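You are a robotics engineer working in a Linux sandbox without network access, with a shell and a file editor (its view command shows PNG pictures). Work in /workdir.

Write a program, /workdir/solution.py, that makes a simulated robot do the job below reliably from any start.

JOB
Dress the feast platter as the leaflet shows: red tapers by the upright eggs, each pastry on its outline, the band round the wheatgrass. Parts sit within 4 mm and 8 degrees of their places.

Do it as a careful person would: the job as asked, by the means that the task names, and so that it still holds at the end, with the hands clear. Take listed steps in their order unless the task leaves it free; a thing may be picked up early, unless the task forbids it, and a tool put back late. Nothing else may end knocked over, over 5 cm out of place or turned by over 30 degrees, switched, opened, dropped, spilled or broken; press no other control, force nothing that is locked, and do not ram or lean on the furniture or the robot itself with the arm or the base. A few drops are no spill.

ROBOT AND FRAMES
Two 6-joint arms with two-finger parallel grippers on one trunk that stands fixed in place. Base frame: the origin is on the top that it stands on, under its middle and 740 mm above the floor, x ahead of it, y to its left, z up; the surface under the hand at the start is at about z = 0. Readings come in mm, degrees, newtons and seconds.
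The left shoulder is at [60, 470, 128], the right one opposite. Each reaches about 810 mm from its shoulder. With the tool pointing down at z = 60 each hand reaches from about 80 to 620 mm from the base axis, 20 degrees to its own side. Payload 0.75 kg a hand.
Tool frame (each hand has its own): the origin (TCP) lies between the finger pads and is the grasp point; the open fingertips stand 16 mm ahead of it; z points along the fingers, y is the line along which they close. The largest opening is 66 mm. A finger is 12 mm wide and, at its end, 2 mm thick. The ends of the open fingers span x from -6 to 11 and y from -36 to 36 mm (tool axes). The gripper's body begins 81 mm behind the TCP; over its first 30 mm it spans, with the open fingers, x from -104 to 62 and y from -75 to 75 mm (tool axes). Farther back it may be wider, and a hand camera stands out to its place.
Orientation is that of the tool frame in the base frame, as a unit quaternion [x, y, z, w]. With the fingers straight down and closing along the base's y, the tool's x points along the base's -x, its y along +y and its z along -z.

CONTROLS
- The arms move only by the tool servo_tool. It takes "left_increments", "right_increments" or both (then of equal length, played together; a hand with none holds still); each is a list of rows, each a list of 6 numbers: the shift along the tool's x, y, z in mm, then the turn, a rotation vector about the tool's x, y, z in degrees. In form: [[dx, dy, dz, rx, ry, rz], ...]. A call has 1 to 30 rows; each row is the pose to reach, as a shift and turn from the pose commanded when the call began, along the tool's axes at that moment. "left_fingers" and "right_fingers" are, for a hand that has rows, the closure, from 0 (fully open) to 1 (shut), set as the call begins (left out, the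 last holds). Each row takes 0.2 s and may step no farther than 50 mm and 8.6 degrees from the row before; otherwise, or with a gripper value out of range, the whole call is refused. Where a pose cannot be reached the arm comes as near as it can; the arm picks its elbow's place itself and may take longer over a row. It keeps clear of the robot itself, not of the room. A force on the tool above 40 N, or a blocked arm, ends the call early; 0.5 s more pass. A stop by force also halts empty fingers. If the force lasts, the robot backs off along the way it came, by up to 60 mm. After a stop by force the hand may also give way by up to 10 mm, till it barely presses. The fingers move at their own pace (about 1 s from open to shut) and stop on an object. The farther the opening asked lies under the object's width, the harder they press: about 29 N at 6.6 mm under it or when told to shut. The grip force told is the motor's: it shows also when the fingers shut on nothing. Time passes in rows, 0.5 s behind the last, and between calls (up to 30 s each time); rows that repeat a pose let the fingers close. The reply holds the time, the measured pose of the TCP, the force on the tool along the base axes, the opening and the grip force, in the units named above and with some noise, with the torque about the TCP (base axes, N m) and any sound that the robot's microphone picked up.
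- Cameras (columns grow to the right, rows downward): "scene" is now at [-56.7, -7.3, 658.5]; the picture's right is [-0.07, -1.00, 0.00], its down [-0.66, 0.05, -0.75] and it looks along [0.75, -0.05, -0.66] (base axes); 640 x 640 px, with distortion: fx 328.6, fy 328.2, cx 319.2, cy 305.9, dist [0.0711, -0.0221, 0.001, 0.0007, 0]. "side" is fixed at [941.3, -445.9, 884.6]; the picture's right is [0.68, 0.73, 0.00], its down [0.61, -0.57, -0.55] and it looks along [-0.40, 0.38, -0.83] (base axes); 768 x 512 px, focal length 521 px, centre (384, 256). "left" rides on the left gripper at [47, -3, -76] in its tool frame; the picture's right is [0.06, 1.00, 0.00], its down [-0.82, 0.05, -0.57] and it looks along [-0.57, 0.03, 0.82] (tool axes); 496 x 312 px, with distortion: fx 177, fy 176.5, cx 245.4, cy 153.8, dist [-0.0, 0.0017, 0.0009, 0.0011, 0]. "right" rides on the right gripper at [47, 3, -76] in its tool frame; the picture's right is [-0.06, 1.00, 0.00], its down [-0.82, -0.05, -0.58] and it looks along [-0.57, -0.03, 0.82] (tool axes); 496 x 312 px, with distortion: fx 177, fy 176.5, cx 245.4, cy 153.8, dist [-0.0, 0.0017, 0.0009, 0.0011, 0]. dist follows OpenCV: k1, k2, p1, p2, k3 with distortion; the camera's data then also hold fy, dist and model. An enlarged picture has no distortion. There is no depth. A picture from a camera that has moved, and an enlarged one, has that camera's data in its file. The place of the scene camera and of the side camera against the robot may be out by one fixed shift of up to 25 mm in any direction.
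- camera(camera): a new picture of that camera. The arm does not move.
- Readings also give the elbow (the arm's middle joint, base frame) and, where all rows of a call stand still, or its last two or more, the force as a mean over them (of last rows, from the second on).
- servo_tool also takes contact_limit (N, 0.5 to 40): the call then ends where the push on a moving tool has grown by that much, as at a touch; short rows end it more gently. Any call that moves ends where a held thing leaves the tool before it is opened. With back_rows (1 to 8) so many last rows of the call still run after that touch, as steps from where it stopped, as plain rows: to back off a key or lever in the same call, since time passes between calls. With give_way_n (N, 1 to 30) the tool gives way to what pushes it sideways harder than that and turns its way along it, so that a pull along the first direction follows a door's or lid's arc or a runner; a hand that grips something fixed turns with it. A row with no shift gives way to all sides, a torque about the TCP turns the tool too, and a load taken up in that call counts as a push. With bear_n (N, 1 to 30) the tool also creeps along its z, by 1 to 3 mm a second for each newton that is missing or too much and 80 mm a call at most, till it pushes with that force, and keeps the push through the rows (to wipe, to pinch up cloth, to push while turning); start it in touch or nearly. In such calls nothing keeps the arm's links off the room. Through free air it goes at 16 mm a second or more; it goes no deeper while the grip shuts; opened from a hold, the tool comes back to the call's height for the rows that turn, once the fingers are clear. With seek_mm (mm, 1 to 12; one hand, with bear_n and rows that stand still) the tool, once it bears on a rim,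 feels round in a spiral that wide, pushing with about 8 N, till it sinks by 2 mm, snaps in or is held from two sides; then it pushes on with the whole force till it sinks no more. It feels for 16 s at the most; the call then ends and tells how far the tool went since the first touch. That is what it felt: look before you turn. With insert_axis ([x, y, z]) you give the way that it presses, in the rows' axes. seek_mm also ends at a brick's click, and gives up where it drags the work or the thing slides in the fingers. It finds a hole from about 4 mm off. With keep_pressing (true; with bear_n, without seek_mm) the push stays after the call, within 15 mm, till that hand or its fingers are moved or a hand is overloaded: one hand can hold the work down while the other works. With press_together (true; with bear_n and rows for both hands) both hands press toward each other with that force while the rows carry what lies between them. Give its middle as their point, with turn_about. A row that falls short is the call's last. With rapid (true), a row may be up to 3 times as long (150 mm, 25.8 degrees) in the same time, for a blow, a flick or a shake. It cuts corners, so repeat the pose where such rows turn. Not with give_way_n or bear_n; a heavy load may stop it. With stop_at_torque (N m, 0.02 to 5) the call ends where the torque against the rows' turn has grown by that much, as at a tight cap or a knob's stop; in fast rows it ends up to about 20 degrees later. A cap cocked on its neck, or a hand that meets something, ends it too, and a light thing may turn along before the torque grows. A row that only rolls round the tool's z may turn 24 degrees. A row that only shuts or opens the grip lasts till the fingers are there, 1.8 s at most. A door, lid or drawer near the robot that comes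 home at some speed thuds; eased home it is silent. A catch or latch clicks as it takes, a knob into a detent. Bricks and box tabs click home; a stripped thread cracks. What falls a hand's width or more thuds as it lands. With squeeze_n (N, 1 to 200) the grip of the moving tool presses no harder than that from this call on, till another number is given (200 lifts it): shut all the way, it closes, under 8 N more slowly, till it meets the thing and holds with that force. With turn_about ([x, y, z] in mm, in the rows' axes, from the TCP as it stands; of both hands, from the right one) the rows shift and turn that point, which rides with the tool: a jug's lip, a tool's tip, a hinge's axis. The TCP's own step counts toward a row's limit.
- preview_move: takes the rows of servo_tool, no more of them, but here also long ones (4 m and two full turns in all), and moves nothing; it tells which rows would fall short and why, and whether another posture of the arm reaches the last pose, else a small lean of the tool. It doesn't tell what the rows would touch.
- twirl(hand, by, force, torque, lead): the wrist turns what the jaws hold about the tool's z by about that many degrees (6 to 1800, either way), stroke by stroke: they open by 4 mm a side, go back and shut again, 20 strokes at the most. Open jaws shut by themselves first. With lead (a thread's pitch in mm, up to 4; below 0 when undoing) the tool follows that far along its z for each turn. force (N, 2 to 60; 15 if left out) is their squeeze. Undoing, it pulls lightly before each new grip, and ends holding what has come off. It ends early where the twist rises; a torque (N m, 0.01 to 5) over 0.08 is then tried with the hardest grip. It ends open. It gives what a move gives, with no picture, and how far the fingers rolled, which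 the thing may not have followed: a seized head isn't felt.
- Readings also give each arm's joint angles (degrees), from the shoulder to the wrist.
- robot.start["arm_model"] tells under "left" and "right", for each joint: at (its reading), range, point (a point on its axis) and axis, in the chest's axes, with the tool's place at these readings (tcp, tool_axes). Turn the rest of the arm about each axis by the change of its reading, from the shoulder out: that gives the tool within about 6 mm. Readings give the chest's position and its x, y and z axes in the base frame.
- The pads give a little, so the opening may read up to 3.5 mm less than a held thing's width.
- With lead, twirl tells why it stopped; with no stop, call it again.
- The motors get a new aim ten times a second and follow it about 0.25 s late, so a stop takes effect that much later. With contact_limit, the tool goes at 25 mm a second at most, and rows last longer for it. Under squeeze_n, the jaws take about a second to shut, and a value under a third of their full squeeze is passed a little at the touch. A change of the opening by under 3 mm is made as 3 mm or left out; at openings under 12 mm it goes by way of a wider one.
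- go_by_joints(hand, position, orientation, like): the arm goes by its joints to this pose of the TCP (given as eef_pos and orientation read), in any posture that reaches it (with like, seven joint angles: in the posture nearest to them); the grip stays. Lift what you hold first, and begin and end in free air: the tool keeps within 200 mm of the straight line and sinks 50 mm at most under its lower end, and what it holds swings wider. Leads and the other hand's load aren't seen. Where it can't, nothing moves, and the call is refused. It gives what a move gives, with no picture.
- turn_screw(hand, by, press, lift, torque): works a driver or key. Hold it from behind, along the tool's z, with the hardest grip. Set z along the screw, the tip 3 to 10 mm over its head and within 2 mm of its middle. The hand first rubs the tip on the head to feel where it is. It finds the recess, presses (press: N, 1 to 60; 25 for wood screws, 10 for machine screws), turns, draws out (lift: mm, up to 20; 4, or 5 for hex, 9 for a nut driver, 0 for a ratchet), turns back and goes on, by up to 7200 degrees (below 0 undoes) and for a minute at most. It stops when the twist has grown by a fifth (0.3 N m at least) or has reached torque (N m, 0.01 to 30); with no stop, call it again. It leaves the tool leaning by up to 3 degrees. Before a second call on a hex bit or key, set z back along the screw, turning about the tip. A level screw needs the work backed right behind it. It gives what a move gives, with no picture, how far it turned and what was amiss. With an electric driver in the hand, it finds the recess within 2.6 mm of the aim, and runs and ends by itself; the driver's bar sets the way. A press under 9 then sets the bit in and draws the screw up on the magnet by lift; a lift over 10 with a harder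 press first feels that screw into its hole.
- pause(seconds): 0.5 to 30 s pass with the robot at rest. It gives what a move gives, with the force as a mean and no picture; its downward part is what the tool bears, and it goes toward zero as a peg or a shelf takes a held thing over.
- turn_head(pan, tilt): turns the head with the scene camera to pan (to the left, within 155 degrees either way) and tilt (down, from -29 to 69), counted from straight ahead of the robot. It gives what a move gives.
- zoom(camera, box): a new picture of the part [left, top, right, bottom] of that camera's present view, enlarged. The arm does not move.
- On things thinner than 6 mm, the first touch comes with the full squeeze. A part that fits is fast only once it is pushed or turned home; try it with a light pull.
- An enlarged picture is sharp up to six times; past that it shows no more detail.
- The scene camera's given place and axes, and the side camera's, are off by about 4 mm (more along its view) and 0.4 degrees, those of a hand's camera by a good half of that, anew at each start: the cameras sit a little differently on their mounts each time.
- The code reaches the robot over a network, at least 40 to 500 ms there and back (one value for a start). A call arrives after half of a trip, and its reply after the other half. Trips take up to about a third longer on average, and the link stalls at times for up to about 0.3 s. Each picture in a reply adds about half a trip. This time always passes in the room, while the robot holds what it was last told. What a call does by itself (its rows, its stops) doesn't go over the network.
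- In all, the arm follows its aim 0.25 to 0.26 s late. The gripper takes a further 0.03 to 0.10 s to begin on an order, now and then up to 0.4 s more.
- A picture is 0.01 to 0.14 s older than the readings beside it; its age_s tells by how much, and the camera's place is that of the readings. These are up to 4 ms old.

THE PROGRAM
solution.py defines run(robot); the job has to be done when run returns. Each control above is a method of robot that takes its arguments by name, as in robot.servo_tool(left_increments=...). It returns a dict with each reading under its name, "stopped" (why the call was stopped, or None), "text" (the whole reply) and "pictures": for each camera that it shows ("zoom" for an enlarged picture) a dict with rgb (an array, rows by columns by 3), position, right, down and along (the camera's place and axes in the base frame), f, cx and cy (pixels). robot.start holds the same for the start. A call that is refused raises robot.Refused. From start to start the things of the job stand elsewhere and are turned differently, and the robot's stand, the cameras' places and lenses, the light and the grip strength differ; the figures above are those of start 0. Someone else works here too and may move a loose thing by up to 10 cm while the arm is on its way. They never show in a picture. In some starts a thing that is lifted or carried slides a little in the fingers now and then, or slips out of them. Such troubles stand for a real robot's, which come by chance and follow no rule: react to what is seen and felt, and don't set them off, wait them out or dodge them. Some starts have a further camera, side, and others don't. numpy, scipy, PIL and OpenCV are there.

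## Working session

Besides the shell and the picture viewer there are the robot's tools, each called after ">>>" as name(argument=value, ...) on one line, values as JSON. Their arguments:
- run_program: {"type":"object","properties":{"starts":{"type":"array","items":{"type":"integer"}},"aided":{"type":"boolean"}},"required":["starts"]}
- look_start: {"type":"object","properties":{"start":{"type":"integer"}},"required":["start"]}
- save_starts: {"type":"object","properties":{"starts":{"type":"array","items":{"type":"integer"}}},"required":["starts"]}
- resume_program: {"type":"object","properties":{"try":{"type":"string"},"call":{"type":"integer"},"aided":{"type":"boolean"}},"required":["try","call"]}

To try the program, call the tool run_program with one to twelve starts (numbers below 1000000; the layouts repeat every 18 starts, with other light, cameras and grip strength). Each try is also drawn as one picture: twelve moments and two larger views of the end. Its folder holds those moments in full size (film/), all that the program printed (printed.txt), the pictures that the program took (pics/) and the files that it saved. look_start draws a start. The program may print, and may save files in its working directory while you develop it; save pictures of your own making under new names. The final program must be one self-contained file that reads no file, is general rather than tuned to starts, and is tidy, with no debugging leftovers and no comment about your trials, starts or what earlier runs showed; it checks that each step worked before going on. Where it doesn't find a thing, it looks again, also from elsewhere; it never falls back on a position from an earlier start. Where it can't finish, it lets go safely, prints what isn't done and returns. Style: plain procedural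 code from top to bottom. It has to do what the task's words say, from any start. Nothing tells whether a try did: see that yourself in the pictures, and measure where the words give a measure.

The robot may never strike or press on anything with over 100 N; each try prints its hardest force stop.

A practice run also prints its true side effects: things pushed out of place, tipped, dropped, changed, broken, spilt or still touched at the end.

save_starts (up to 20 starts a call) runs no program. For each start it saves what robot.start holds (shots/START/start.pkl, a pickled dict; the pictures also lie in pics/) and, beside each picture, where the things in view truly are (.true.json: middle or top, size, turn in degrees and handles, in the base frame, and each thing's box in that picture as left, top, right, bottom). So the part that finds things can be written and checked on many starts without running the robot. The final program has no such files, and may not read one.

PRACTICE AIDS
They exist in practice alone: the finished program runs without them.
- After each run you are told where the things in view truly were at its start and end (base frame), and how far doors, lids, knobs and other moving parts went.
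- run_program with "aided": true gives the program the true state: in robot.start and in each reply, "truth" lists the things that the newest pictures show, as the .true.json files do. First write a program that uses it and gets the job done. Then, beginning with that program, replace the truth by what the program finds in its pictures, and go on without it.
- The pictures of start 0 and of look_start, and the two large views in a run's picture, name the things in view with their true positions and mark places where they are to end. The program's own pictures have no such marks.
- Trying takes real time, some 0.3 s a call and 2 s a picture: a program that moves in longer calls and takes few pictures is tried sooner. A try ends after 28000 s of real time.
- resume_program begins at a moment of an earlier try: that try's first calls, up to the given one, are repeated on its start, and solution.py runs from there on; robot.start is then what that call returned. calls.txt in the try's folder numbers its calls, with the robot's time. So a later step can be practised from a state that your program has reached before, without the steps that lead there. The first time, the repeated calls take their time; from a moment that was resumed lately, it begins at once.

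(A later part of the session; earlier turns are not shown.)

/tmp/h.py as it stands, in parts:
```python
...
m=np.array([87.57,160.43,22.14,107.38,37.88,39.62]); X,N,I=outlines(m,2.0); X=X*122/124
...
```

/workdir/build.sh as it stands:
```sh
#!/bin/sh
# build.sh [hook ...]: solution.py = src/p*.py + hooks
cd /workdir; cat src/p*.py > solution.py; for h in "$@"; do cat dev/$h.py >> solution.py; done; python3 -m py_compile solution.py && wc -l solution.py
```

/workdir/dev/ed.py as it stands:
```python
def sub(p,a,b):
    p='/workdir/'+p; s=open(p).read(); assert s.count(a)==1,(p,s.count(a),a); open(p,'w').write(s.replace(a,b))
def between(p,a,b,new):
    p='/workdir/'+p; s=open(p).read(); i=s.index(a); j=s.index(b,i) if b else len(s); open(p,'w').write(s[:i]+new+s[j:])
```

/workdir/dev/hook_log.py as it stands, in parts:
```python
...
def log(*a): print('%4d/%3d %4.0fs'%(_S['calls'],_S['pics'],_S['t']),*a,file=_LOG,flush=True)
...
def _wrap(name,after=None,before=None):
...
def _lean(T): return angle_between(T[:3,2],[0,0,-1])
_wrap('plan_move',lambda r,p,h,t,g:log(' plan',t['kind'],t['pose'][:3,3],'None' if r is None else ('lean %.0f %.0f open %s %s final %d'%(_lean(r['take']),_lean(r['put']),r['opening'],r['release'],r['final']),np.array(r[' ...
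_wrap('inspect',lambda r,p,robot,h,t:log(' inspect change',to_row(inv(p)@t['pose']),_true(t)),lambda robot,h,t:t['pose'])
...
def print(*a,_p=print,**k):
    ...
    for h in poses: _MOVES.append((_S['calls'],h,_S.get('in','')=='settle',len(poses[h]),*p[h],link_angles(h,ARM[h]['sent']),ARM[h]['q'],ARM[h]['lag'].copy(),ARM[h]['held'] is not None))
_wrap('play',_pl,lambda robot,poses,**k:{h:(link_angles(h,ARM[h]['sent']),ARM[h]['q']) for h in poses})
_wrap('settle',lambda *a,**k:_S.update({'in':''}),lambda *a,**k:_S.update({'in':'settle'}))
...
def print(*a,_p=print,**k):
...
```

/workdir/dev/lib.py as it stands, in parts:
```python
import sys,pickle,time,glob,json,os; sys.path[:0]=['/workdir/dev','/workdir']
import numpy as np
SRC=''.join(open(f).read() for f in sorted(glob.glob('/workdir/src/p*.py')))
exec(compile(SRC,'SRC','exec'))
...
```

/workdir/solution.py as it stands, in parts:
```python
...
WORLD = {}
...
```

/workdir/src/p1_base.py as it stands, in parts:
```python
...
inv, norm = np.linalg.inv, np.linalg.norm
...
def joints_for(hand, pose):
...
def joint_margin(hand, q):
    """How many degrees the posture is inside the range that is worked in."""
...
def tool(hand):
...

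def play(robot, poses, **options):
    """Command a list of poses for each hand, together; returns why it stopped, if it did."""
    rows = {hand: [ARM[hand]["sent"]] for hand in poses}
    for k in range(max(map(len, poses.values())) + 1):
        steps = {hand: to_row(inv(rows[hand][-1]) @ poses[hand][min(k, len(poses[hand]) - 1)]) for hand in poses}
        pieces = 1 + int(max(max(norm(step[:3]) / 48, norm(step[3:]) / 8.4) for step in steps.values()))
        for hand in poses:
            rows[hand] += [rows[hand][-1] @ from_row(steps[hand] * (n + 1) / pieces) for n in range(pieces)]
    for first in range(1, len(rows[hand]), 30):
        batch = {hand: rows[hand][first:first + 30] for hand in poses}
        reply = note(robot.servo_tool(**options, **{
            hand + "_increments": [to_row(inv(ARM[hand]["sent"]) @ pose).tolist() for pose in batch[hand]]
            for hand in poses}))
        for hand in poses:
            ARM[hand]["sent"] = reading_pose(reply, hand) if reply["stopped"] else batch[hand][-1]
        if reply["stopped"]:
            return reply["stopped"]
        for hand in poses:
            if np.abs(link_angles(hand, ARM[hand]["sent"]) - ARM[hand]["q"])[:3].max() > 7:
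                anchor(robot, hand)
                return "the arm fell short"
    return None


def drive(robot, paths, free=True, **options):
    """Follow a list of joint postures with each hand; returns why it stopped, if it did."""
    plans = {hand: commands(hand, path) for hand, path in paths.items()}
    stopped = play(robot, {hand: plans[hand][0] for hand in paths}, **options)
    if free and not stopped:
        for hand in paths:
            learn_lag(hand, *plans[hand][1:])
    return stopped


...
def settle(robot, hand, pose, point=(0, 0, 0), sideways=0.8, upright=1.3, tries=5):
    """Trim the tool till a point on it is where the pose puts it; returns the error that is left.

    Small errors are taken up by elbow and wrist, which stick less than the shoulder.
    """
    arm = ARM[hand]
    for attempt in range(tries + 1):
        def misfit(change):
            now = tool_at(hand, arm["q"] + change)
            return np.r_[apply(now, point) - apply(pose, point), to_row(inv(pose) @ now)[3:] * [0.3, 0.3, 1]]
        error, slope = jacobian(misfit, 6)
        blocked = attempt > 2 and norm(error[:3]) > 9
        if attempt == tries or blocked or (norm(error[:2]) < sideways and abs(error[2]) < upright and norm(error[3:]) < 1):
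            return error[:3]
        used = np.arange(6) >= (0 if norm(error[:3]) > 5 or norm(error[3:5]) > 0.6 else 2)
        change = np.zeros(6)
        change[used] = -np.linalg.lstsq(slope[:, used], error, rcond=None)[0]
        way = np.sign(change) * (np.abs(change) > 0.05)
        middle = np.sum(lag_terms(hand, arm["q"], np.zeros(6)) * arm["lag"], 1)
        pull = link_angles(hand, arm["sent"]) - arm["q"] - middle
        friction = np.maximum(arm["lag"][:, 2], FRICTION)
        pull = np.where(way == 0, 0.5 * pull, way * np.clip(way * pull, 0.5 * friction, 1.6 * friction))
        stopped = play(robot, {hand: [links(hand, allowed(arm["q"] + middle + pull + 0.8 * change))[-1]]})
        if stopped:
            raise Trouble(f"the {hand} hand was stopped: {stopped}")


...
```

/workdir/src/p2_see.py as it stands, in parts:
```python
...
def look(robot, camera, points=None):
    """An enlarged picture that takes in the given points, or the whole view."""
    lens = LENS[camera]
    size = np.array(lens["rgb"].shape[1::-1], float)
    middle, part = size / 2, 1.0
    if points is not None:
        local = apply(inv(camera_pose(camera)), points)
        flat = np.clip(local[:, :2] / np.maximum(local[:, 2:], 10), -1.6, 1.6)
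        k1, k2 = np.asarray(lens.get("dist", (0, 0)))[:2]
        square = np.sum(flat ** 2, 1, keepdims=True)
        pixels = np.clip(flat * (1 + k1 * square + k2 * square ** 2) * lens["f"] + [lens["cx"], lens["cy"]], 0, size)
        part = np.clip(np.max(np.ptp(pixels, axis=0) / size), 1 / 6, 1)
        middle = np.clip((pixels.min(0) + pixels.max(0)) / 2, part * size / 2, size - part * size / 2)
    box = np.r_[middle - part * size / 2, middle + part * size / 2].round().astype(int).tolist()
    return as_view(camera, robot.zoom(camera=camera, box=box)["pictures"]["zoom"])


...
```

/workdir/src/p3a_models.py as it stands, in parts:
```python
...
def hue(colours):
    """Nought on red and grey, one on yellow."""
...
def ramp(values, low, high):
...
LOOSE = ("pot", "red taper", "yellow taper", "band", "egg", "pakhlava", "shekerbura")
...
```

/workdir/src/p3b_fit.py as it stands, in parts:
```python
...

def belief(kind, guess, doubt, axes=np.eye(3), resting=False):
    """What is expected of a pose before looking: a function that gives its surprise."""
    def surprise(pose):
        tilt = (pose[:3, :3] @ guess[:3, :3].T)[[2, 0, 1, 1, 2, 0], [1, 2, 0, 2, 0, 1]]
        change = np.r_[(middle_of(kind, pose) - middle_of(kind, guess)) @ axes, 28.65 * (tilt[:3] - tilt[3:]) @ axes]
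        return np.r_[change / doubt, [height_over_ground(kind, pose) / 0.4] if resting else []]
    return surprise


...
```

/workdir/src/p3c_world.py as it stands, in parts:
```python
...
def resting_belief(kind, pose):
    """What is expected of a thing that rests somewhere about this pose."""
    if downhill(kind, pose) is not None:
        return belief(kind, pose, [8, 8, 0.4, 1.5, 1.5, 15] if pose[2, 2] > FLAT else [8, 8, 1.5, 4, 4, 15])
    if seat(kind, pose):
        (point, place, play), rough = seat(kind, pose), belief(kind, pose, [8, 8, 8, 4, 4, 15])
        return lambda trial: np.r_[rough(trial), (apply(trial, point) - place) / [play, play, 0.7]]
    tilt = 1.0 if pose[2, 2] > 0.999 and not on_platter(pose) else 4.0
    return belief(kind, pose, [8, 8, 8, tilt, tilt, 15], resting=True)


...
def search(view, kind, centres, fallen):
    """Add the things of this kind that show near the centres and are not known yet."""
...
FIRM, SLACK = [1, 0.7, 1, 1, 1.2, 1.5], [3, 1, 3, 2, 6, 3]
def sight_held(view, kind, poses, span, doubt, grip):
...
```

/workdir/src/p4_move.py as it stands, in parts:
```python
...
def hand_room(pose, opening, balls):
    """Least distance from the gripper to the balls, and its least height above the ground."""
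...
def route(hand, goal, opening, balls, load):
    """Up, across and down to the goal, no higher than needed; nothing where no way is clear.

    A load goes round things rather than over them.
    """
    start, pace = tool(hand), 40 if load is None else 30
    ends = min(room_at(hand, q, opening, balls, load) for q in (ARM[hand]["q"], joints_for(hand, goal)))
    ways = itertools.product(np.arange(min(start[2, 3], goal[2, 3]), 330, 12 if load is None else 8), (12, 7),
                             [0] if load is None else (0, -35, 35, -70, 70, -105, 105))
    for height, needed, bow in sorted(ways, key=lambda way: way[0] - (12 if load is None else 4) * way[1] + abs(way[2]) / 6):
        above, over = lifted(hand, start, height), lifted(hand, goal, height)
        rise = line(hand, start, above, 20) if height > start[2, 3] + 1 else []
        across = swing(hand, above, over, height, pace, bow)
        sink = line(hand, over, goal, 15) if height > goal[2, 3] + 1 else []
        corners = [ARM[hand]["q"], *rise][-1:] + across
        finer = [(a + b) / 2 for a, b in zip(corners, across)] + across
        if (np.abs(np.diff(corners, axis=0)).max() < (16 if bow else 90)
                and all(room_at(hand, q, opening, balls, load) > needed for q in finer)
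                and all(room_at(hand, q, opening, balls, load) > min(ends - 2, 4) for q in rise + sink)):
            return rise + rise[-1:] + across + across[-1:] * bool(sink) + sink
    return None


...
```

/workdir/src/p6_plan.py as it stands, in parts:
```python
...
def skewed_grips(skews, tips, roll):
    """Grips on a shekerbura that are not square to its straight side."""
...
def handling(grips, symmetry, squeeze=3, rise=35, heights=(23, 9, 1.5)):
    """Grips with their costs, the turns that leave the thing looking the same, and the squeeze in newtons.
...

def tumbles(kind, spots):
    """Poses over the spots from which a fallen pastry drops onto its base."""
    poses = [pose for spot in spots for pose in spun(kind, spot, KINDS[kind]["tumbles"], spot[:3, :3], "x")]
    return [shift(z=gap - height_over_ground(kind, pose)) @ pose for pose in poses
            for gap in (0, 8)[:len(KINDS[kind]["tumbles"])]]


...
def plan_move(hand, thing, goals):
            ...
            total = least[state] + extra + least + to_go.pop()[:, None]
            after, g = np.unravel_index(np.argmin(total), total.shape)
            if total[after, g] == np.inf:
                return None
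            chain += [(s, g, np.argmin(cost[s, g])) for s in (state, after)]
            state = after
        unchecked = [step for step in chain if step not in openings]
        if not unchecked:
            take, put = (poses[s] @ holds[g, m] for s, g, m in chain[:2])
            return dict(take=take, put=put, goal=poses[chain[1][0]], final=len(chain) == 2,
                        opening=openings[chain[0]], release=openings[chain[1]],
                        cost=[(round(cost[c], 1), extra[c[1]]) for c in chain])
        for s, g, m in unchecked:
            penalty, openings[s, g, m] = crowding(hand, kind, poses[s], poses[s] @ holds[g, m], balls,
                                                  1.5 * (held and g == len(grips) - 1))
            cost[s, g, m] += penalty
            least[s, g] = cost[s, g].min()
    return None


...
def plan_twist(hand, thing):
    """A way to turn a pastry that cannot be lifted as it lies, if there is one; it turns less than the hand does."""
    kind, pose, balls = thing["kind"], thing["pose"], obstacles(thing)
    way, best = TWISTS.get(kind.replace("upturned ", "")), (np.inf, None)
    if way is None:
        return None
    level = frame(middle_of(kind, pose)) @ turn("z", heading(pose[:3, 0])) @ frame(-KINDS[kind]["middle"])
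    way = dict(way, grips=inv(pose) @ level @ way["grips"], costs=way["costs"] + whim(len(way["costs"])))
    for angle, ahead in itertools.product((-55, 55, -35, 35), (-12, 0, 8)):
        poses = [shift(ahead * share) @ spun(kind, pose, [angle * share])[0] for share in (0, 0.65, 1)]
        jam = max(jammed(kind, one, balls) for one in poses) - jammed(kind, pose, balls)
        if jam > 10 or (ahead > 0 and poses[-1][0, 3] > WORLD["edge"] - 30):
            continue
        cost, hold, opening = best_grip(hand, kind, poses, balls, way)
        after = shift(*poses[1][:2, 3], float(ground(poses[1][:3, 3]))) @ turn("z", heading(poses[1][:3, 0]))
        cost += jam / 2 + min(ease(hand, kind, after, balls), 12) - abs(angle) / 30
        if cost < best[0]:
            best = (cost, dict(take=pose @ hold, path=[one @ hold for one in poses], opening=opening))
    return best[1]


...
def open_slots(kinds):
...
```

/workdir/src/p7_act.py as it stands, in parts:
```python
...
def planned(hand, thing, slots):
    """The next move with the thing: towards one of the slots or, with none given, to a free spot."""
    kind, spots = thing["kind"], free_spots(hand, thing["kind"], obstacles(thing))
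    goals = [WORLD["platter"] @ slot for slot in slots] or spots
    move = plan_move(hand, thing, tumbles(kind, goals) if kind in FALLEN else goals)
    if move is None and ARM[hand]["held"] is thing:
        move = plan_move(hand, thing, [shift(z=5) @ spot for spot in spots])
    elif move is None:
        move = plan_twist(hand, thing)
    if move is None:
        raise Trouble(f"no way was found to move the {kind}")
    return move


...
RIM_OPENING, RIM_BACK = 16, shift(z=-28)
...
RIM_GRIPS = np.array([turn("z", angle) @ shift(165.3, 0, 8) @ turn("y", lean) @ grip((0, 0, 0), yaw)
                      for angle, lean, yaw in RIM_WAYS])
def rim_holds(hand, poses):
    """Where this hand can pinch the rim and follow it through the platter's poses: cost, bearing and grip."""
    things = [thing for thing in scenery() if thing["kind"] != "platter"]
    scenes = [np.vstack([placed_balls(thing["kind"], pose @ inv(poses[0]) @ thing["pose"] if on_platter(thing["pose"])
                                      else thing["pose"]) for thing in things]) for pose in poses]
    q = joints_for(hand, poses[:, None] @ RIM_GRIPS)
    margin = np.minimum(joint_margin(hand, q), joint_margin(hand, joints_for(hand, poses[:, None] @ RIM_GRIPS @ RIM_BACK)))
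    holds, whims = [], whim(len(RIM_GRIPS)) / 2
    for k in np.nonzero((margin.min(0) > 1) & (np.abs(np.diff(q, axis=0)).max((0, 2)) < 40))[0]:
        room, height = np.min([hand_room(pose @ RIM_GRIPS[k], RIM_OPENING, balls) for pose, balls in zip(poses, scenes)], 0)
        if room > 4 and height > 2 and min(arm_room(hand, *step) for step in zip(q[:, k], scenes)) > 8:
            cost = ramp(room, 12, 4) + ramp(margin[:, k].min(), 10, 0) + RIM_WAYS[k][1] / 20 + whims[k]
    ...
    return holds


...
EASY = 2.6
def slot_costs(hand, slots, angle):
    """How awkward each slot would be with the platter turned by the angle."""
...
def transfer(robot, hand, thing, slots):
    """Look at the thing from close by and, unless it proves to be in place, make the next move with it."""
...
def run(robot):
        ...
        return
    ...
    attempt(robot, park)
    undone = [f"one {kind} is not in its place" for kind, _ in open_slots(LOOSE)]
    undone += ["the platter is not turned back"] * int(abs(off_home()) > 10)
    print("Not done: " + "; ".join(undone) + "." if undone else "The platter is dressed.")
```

```bash
cd /workdir && cat > /tmp/e.py <<'EOF'
import sys; sys.path.insert(0,'/workdir/dev')
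from ed import *
sub('src/p6_plan.py','(-12, 0, 8)):','(-12, 0)):')
sub('src/p6_plan.py','if jam > 10 or (ahead > 0 and poses[-1][0, 3] > WORLD["edge"] - 30):','if jam > 16:')
sub('src/p6_plan.py','''            return dict(take=take, put=put, goal=poses[chain[1][0]], final=len(chain) == 2,
                        opening=openings[chain[0]], release=openings[chain[1]],
                        cost=[(round(cost[c], 1), extra[c[1]]) for c in chain])
''','''            return dict(take=take, opening=openings[chain[0]], put=put, release=openings[chain[1]],
                        goal=poses[chain[1][0]])
''')
s=open('/workdir/dev/hook_log.py').read()
i=s.index("_wrap('plan_move'"); j=s.index('\n',i)
s=s[:i]+"""_wrap('plan_move',lambda r,p,h,t,g:log(' plan',t['kind'],t['pose'][:3,3],'None' if r is None else 'lean %.0f %.0f open %s %s final %d'%(_lean(r['take']),_lean(r['put']),r['opening'],r['release'],any(r['goal'] is x for x in g)),'' if r is None else r['goal'][:3,3]))"""+s[j:]
open('/workdir/dev/hook_log.py','w').write(s)
EOF
python3 /tmp/e.py; ./build.sh; awk 'length>120{print FILENAME": "FNR": "$0}' src/*.py; python3 -m pyflakes solution.py 2>&1 | head; python3 - <<'EOF'
import ast,re
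s=open('/workdir/solution.py').read(); t=ast.parse(s)
names=[n.name for n in t.body if isinstance(n,ast.FunctionDef)]+[x.id for n in t.body if isinstance(n,ast.Assign) for y in n.targets for x in ast.walk(y) if isinstance(x,ast.Name)]
used=[x.id for x in ast.walk(t) if isinstance(x,ast.Name) and isinstance(x.ctx,ast.Load)]
print('unused',[n for n in names if n not in used])
G=set(names)
for f in ast.walk(t):
    if isinstance(f,ast.FunctionDef):
        loc={a.arg for a in f.args.args}|{x.id for x in ast.walk(f) if isinstance(x,ast.Name) and isinstance(x.ctx,ast.Store)}
        ld={x.id for x in ast.walk(f) if isinstance(x,ast.Name) and isinstance(x.ctx,ast.Load)}
        if loc&G or loc-ld-{'_'}: print(f.name,'shadows',loc&G,'unused',loc-ld-{'_'})
EOF
```

```text
2213 solution.py
src/p1_base.py: 268:         if attempt == tries or blocked or (norm(error[:2]) < sideways and abs(error[2]) < upright and norm(error[3:]) < 1):
src/p3a_models.py: 11:     return (colours[..., 1] - colours[..., 2]) / np.maximum(colours[..., 0] - colours[..., 2], 0.14 * colours[..., 0] + 8)
src/p3a_models.py: 48:     return ramp(colours[..., 0] - colours[..., 2], 50, 140) * ramp(hue(colours), 0.66, 0.56) * ramp(hue(colours), 0.2, 0.3)
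src/p3a_models.py: 132:                  [(points - origin, tint) for points, tint in skin], sort=sort, hand="left", width=width, tumbles=tumbles)
src/p3c_world.py: 400:         first = max((sight_held(views[0], kind, guesses[:count], reach, SLACK, grip) for count, reach in ((3, 5), (99, 16))),
src/p4_move.py: 125:     for height, needed, bow in sorted(ways, key=lambda way: way[0] - (12 if load is None else 4) * way[1] + abs(way[2]) / 6):
src/p6_plan.py: 60:           "shekerbura": handling(skewed_grips((-45, -30, 30, 45), 4, 15) + skewed_grips((-45, -30, 30, 45), 11, 5), 360)}
src/p7_act.py: 119:     margin = np.minimum(joint_margin(hand, q), joint_margin(hand, joints_for(hand, poses[:, None] @ RIM_GRIPS @ RIM_BACK)))
src/p7_act.py: 122:         room, height = np.min([hand_room(pose @ RIM_GRIPS[k], RIM_OPENING, balls) for pose, balls in zip(poses, scenes)], 0)
src/p7_act.py: 223:         transfer(robot, hand, thing, [slot for (_, slot), cost in zip(slots, slot_costs(hand, slots, 0)) if cost < EASY])
src/p7_act.py: 277:     things = [other for its_hand, other in choices if its_hand == hand and other.get("tries", 0) <= thing.get("tries", 0)]
python3.13: No module named pyflakes
unused []
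settle shadows {'attempt'} unused set()
look shadows {'part', 'box'} unused set()
part shadows {'depth'} unused set()
herringbone shadows {'run'} unused set()
layers shadows {'run'} unused set()
fallen_model shadows {'tumbles'} unused set()
outline shadows {'run'} unused set()
belief shadows {'resting'} unused set()
seat shadows {'play'} unused set()
resting_belief shadows {'play'} unused set()
overlaps shadows {'allowed'} unused set()
sight_held shadows {'grip'} unused set()
has_slid shadows {'slid', 'grip'} unused set()
near shadows {'balls'} unused set()
hand_room shadows {'balls'} unused set()
arm_room shadows {'part', 'balls'} unused set()
load_room shadows {'balls'} unused set()
room_at shadows {'balls'} unused set()
route shadows {'balls'} unused set()
crowding shadows {'balls'} unused set()
best_grip shadows {'balls'} unused set()
ease shadows {'balls'} unused set()
free_spots shadows {'merit', 'balls'} unused set()
plan_move shadows {'put', 'balls', 'take'} unused set()
jammed shadows {'balls'} unused set()
plan_twist shadows {'balls'} unused set()
rim_holds shadows {'balls'} unused set()
turned shadows {'balls'} unused set()
slot_costs shadows {'balls'} unused set()
drop_low shadows {'balls'} unused set()
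```

```bash
cd /workdir && cat > /tmp/e.py <<'EOF'
import sys,re; sys.path.insert(0,'/workdir/dev')
from ed import *
def rename(p,func,a,b):
    p='/workdir/src/'+p; s=open(p).read(); i=s.index('def %s('%func); m=re.search(r'\n\n\n',s[i:]); j=i+m.start() if m else len(s)
    h=i+len('def %s('%func)
    open(p,'w').write(s[:h]+re.sub(r'(?<![\w"])%s(?![\w"])'%a,b,s[h:j])+s[j:])
p='/workdir/src/p3a_models.py'; s=open(p).read(); open(p,'w').write(re.sub(r'(?<![\w])balls\(','beads(',s))
rename('p1_base.py','settle','attempt','count')
sub('src/p1_base.py','''        if count == tries or blocked or (norm(error[:2]) < sideways and abs(error[2]) < upright and norm(error[3:]) < 1):
''','''        there = norm(error[:2]) < sideways and abs(error[2]) < upright and norm(error[3:]) < 1
        if count == tries or blocked or there:
''')
rename('p2_see.py','look','part','share')
sub('src/p2_see.py','    box = np.r_[middle','    window = np.r_[middle'); sub('src/p2_see.py','box=box)','box=window)')
sub('src/p3a_models.py','''    return (colours[..., 1] - colours[..., 2]) / np.maximum(colours[..., 0] - colours[..., 2], 0.14 * colours[..., 0] + 8)''',
'''    red, green, blue = np.moveaxis(colours, -1, 0)
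    return (green - blue) / np.maximum(red - blue, 0.14 * red + 8)''')
sub('src/p3a_models.py','''    return ramp(colours[..., 0] - colours[..., 2], 50, 140) * ramp(hue(colours), 0.66, 0.56) * ramp(hue(colours), 0.2, 0.3)''',
'''    orange = ramp(hue(colours), 0.66, 0.56) * ramp(hue(colours), 0.2, 0.3)
    return orange * ramp(colours[..., 0] - colours[..., 2], 50, 140)''')
rename('p3a_models.py','herringbone','run','step'); rename('p3a_models.py','layers','run','step'); rename('p3b_fit.py','outline','run','arc')
sub('src/p3a_models.py','''for points, tint in skin], sort=sort, hand="left", width=width, tumbles=tumbles)''','''for points, tint in skin],
                 sort=sort, hand="left", width=width, tumbles=tumbles)''')
sub('src/p6_plan.py','def tumbles(','def tumbling_poses('); sub('src/p7_act.py','tumbles(kind, goals)','tumbling_poses(kind, goals)')
p='/workdir/src/p4_move.py'; s=open(p).read(); open(p,'w').write(re.sub(r'(?<![\w])depth\(','distance_to(',s))
rename('p4_move.py','arm_room','part','link')
sub('src/p3b_fit.py','resting=False):','grounded=False):'); sub('src/p3b_fit.py','if resting else','if grounded else'); sub('src/p3c_world.py','resting=True','grounded=True')
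sub('src/p1_base.py','def play(','def send('); sub('src/p1_base.py','stopped = play(robot, {hand: plans','stopped = send(robot, {hand: plans'); sub('src/p1_base.py','stopped = play(robot, {hand: [links','stopped = send(robot, {hand: [links')
sub('dev/hook_log.py',"_wrap('play',","_wrap('send',")
rename('p3c_world.py','overlaps','allowed','limit')
rename('p3c_world.py','sight_held','grip','hold'); rename('p3c_world.py','has_slid','grip','hold')
p='/workdir/src/p3c_world.py'; s=open(p).read(); open(p,'w').write(re.sub(r'(?<![\w])slid\(','along_ray(',s))
sub('src/p3c_world.py','''        first = max((sight_held(views[0], kind, guesses[:count], reach, SLACK, hold) for count, reach in ((3, 5), (99, 16))),
                    key=lambda seen: seen["agreement"] * min(seen["visible"], sightings[0]["visible"]))
''','''        fits = [sight_held(views[0], kind, *trial, SLACK, hold) for trial in ((guesses[:3], 5), (guesses, 16))]
        first = max(fits, key=lambda seen: seen["agreement"] * min(seen["visible"], sightings[0]["visible"]))
''')
sub('src/p4_move.py','''    start, pace = tool(hand), 40 if load is None else 30
''','''    start, (pace, worth_of_room) = tool(hand), (40, 12) if load is None else (30, 4)
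''')
sub('src/p4_move.py','(12 if load is None else 4) * way[1]','worth_of_room * way[1]')
sub('src/p6_plan.py','''handling(skewed_grips((-45, -30, 30, 45), 4, 15) + skewed_grips((-45, -30, 30, 45), 11, 5), 360)}''','''handling(skewed_grips((-45, -30, 30, 45), 4, 15)
                                 + skewed_grips((-45, -30, 30, 45), 11, 5), 360)}''')
rename('p6_plan.py','free_spots','merit','score')
sub('src/p6_plan.py','''            take, put = (poses[s] @ holds[g, m] for s, g, m in chain[:2])
            return dict(take=take, opening=openings[chain[0]], put=put,''','''            start, end = (poses[s] @ holds[g, m] for s, g, m in chain[:2])
            return dict(take=start, opening=openings[chain[0]], put=end,''')
sub('src/p7_act.py','''    q = joints_for(hand, poses[:, None] @ RIM_GRIPS)
    margin = np.minimum(joint_margin(hand, q), joint_margin(hand, joints_for(hand, poses[:, None] @ RIM_GRIPS @ RIM_BACK)))
''','''    tools = poses[:, None] @ RIM_GRIPS
    q = joints_for(hand, tools)
    margin = np.minimum(joint_margin(hand, q), joint_margin(hand, joints_for(hand, tools @ RIM_BACK)))
''')
sub('src/p7_act.py','hand_room(pose @ RIM_GRIPS[k], RIM_OPENING, balls) for pose, balls in zip(poses, scenes)]','hand_room(pose, RIM_OPENING, balls) for pose, balls in zip(tools[:, k], scenes)]')
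sub('src/p7_act.py','''        transfer(robot, hand, thing, [slot for (_, slot), cost in zip(slots, slot_costs(hand, slots, 0)) if cost < EASY])
''','''        handy = [slot for (_, slot), cost in zip(slots, slot_costs(hand, slots, 0)) if cost < EASY]
        transfer(robot, hand, thing, handy)
''')
sub('src/p7_act.py','''    things = [other for its_hand, other in choices if its_hand == hand and other.get("tries", 0) <= thing.get("tries", 0)]
''','''    tries = thing.get("tries", 0)
    things = [other for its_hand, other in choices if its_hand == hand and other.get("tries", 0) <= tries]
''')
sub('src/p7_act.py','''    undone = [f"one {kind} is not in its place" for kind, _ in open_slots(LOOSE)]
''','''    undone = [f"{len(open_slots([kind]))} x {kind} not in place" for kind in LOOSE if open_slots([kind])]
''')
EOF
python3 /tmp/e.py; ./build.sh; awk 'length>120{print FILENAME": "FNR": "$0}' src/*.py; cat > dev/lint.py <<'EOF'
import ast,builtins
s=open('/workdir/solution.py').read(); t=ast.parse(s)
names=[n.name for n in t.body if isinstance(n,(ast.FunctionDef,ast.ClassDef))]+[x.id for n in t.body if isinstance(n,ast.Assign) for y in n.targets for x in ast.walk(y) if isinstance(x,ast.Name)]+[(a.asname or a.name) for n in t.body if isinstance(n,(ast.Import,ast.ImportFrom)) for a in n.names]
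used=[x.id for x in ast.walk(t) if isinstance(x,ast.Name) and isinstance(x.ctx,ast.Load)]
print('unused',[n for n in names if n not in used])
G=set(names)
for f in t.body:
    loc={a.arg for x in ast.walk(f) if isinstance(x,ast.arguments) for a in x.args+[y for y in (x.vararg,x.kwarg) if y]}|{x.id for x in ast.walk(f) if isinstance(x,ast.Name) and isinstance(x.ctx,ast.Store)}|{x.name for x in ast.walk(f) if isinstance(x,(ast.FunctionDef,ast.ExceptHandler)) and x is not f}
    ld={x.id for x in ast.walk(f) if isinstance(x,ast.Name) and isinstance(x.ctx,ast.Load)}
    if ld-loc-G-set(dir(builtins)): print('UNDEFINED',f.lineno,ld-loc-G-set(dir(builtins)))
    if isinstance(f,ast.FunctionDef) and (loc&G or loc-ld-{'_'}): print(f.name,'shadows',loc&G,'unused',loc-ld-{'_'})
EOF
python3 dev/lint.py; diff -r src_022 src | grep -c '^>' ; python3 dev/t_survey.py runs/024_start10; sed -n '/^def look/,/^def as_view/p' src/p2_see.py; grep -n '"""' src/p3c_world.py | grep -E "hold|limit"
```

```text
2221 solution.py
unused ['run']
102
start10 12s [5] {} she [603. 284.] y-12 t0 a0.76 | she [626. 355.] y92 t0 a0.85 | she [690. 208.] y148 t26 a0.53
def look(robot, camera, points=None):
    """An enlarged picture that takes in the given points, or the whole view."""
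    lens = LENS[camera]
    size = np.array(lens["rgb"].shape[1::-1], float)
    middle, share = size / 2, 1.0
    if points is not None:
        local = apply(inv(camera_pose(camera)), points)
        flat = np.clip(local[:, :2] / np.maximum(local[:, 2:], 10), -1.6, 1.6)
        k1, k2 = np.asarray(lens.get("dist", (0, 0)))[:2]
        square = np.sum(flat ** 2, 1, keepdims=True)
        pixels = np.clip(flat * (1 + k1 * square + k2 * square ** 2) * lens["f"] + [lens["cx"], lens["cy"]], 0, size)
        share = np.clip(np.max(np.ptp(pixels, axis=0) / size), 1 / 6, 1)
        middle = np.clip((pixels.min(0) + pixels.max(0)) / 2, share * size / 2, size - share * size / 2)
    window = np.r_[middle - share * size / 2, middle + share * size / 2].round().astype(int).tolist()
    return as_view(camera, robot.zoom(camera=camera, box=window)["pictures"]["zoom"])


def as_view(camera, picture):
97:    """Find the leaflet's stand and both boards, and with them the holders, cups, tea things and the table's edge."""
```

```bash
cd /workdir && df -h . | tail -1; du -sh runs; ./build.sh hook_log && cp -r src src_025
```

```text
/dev/vda        252G   15G   67G  18% /
13G	runs
2330 solution.py
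```

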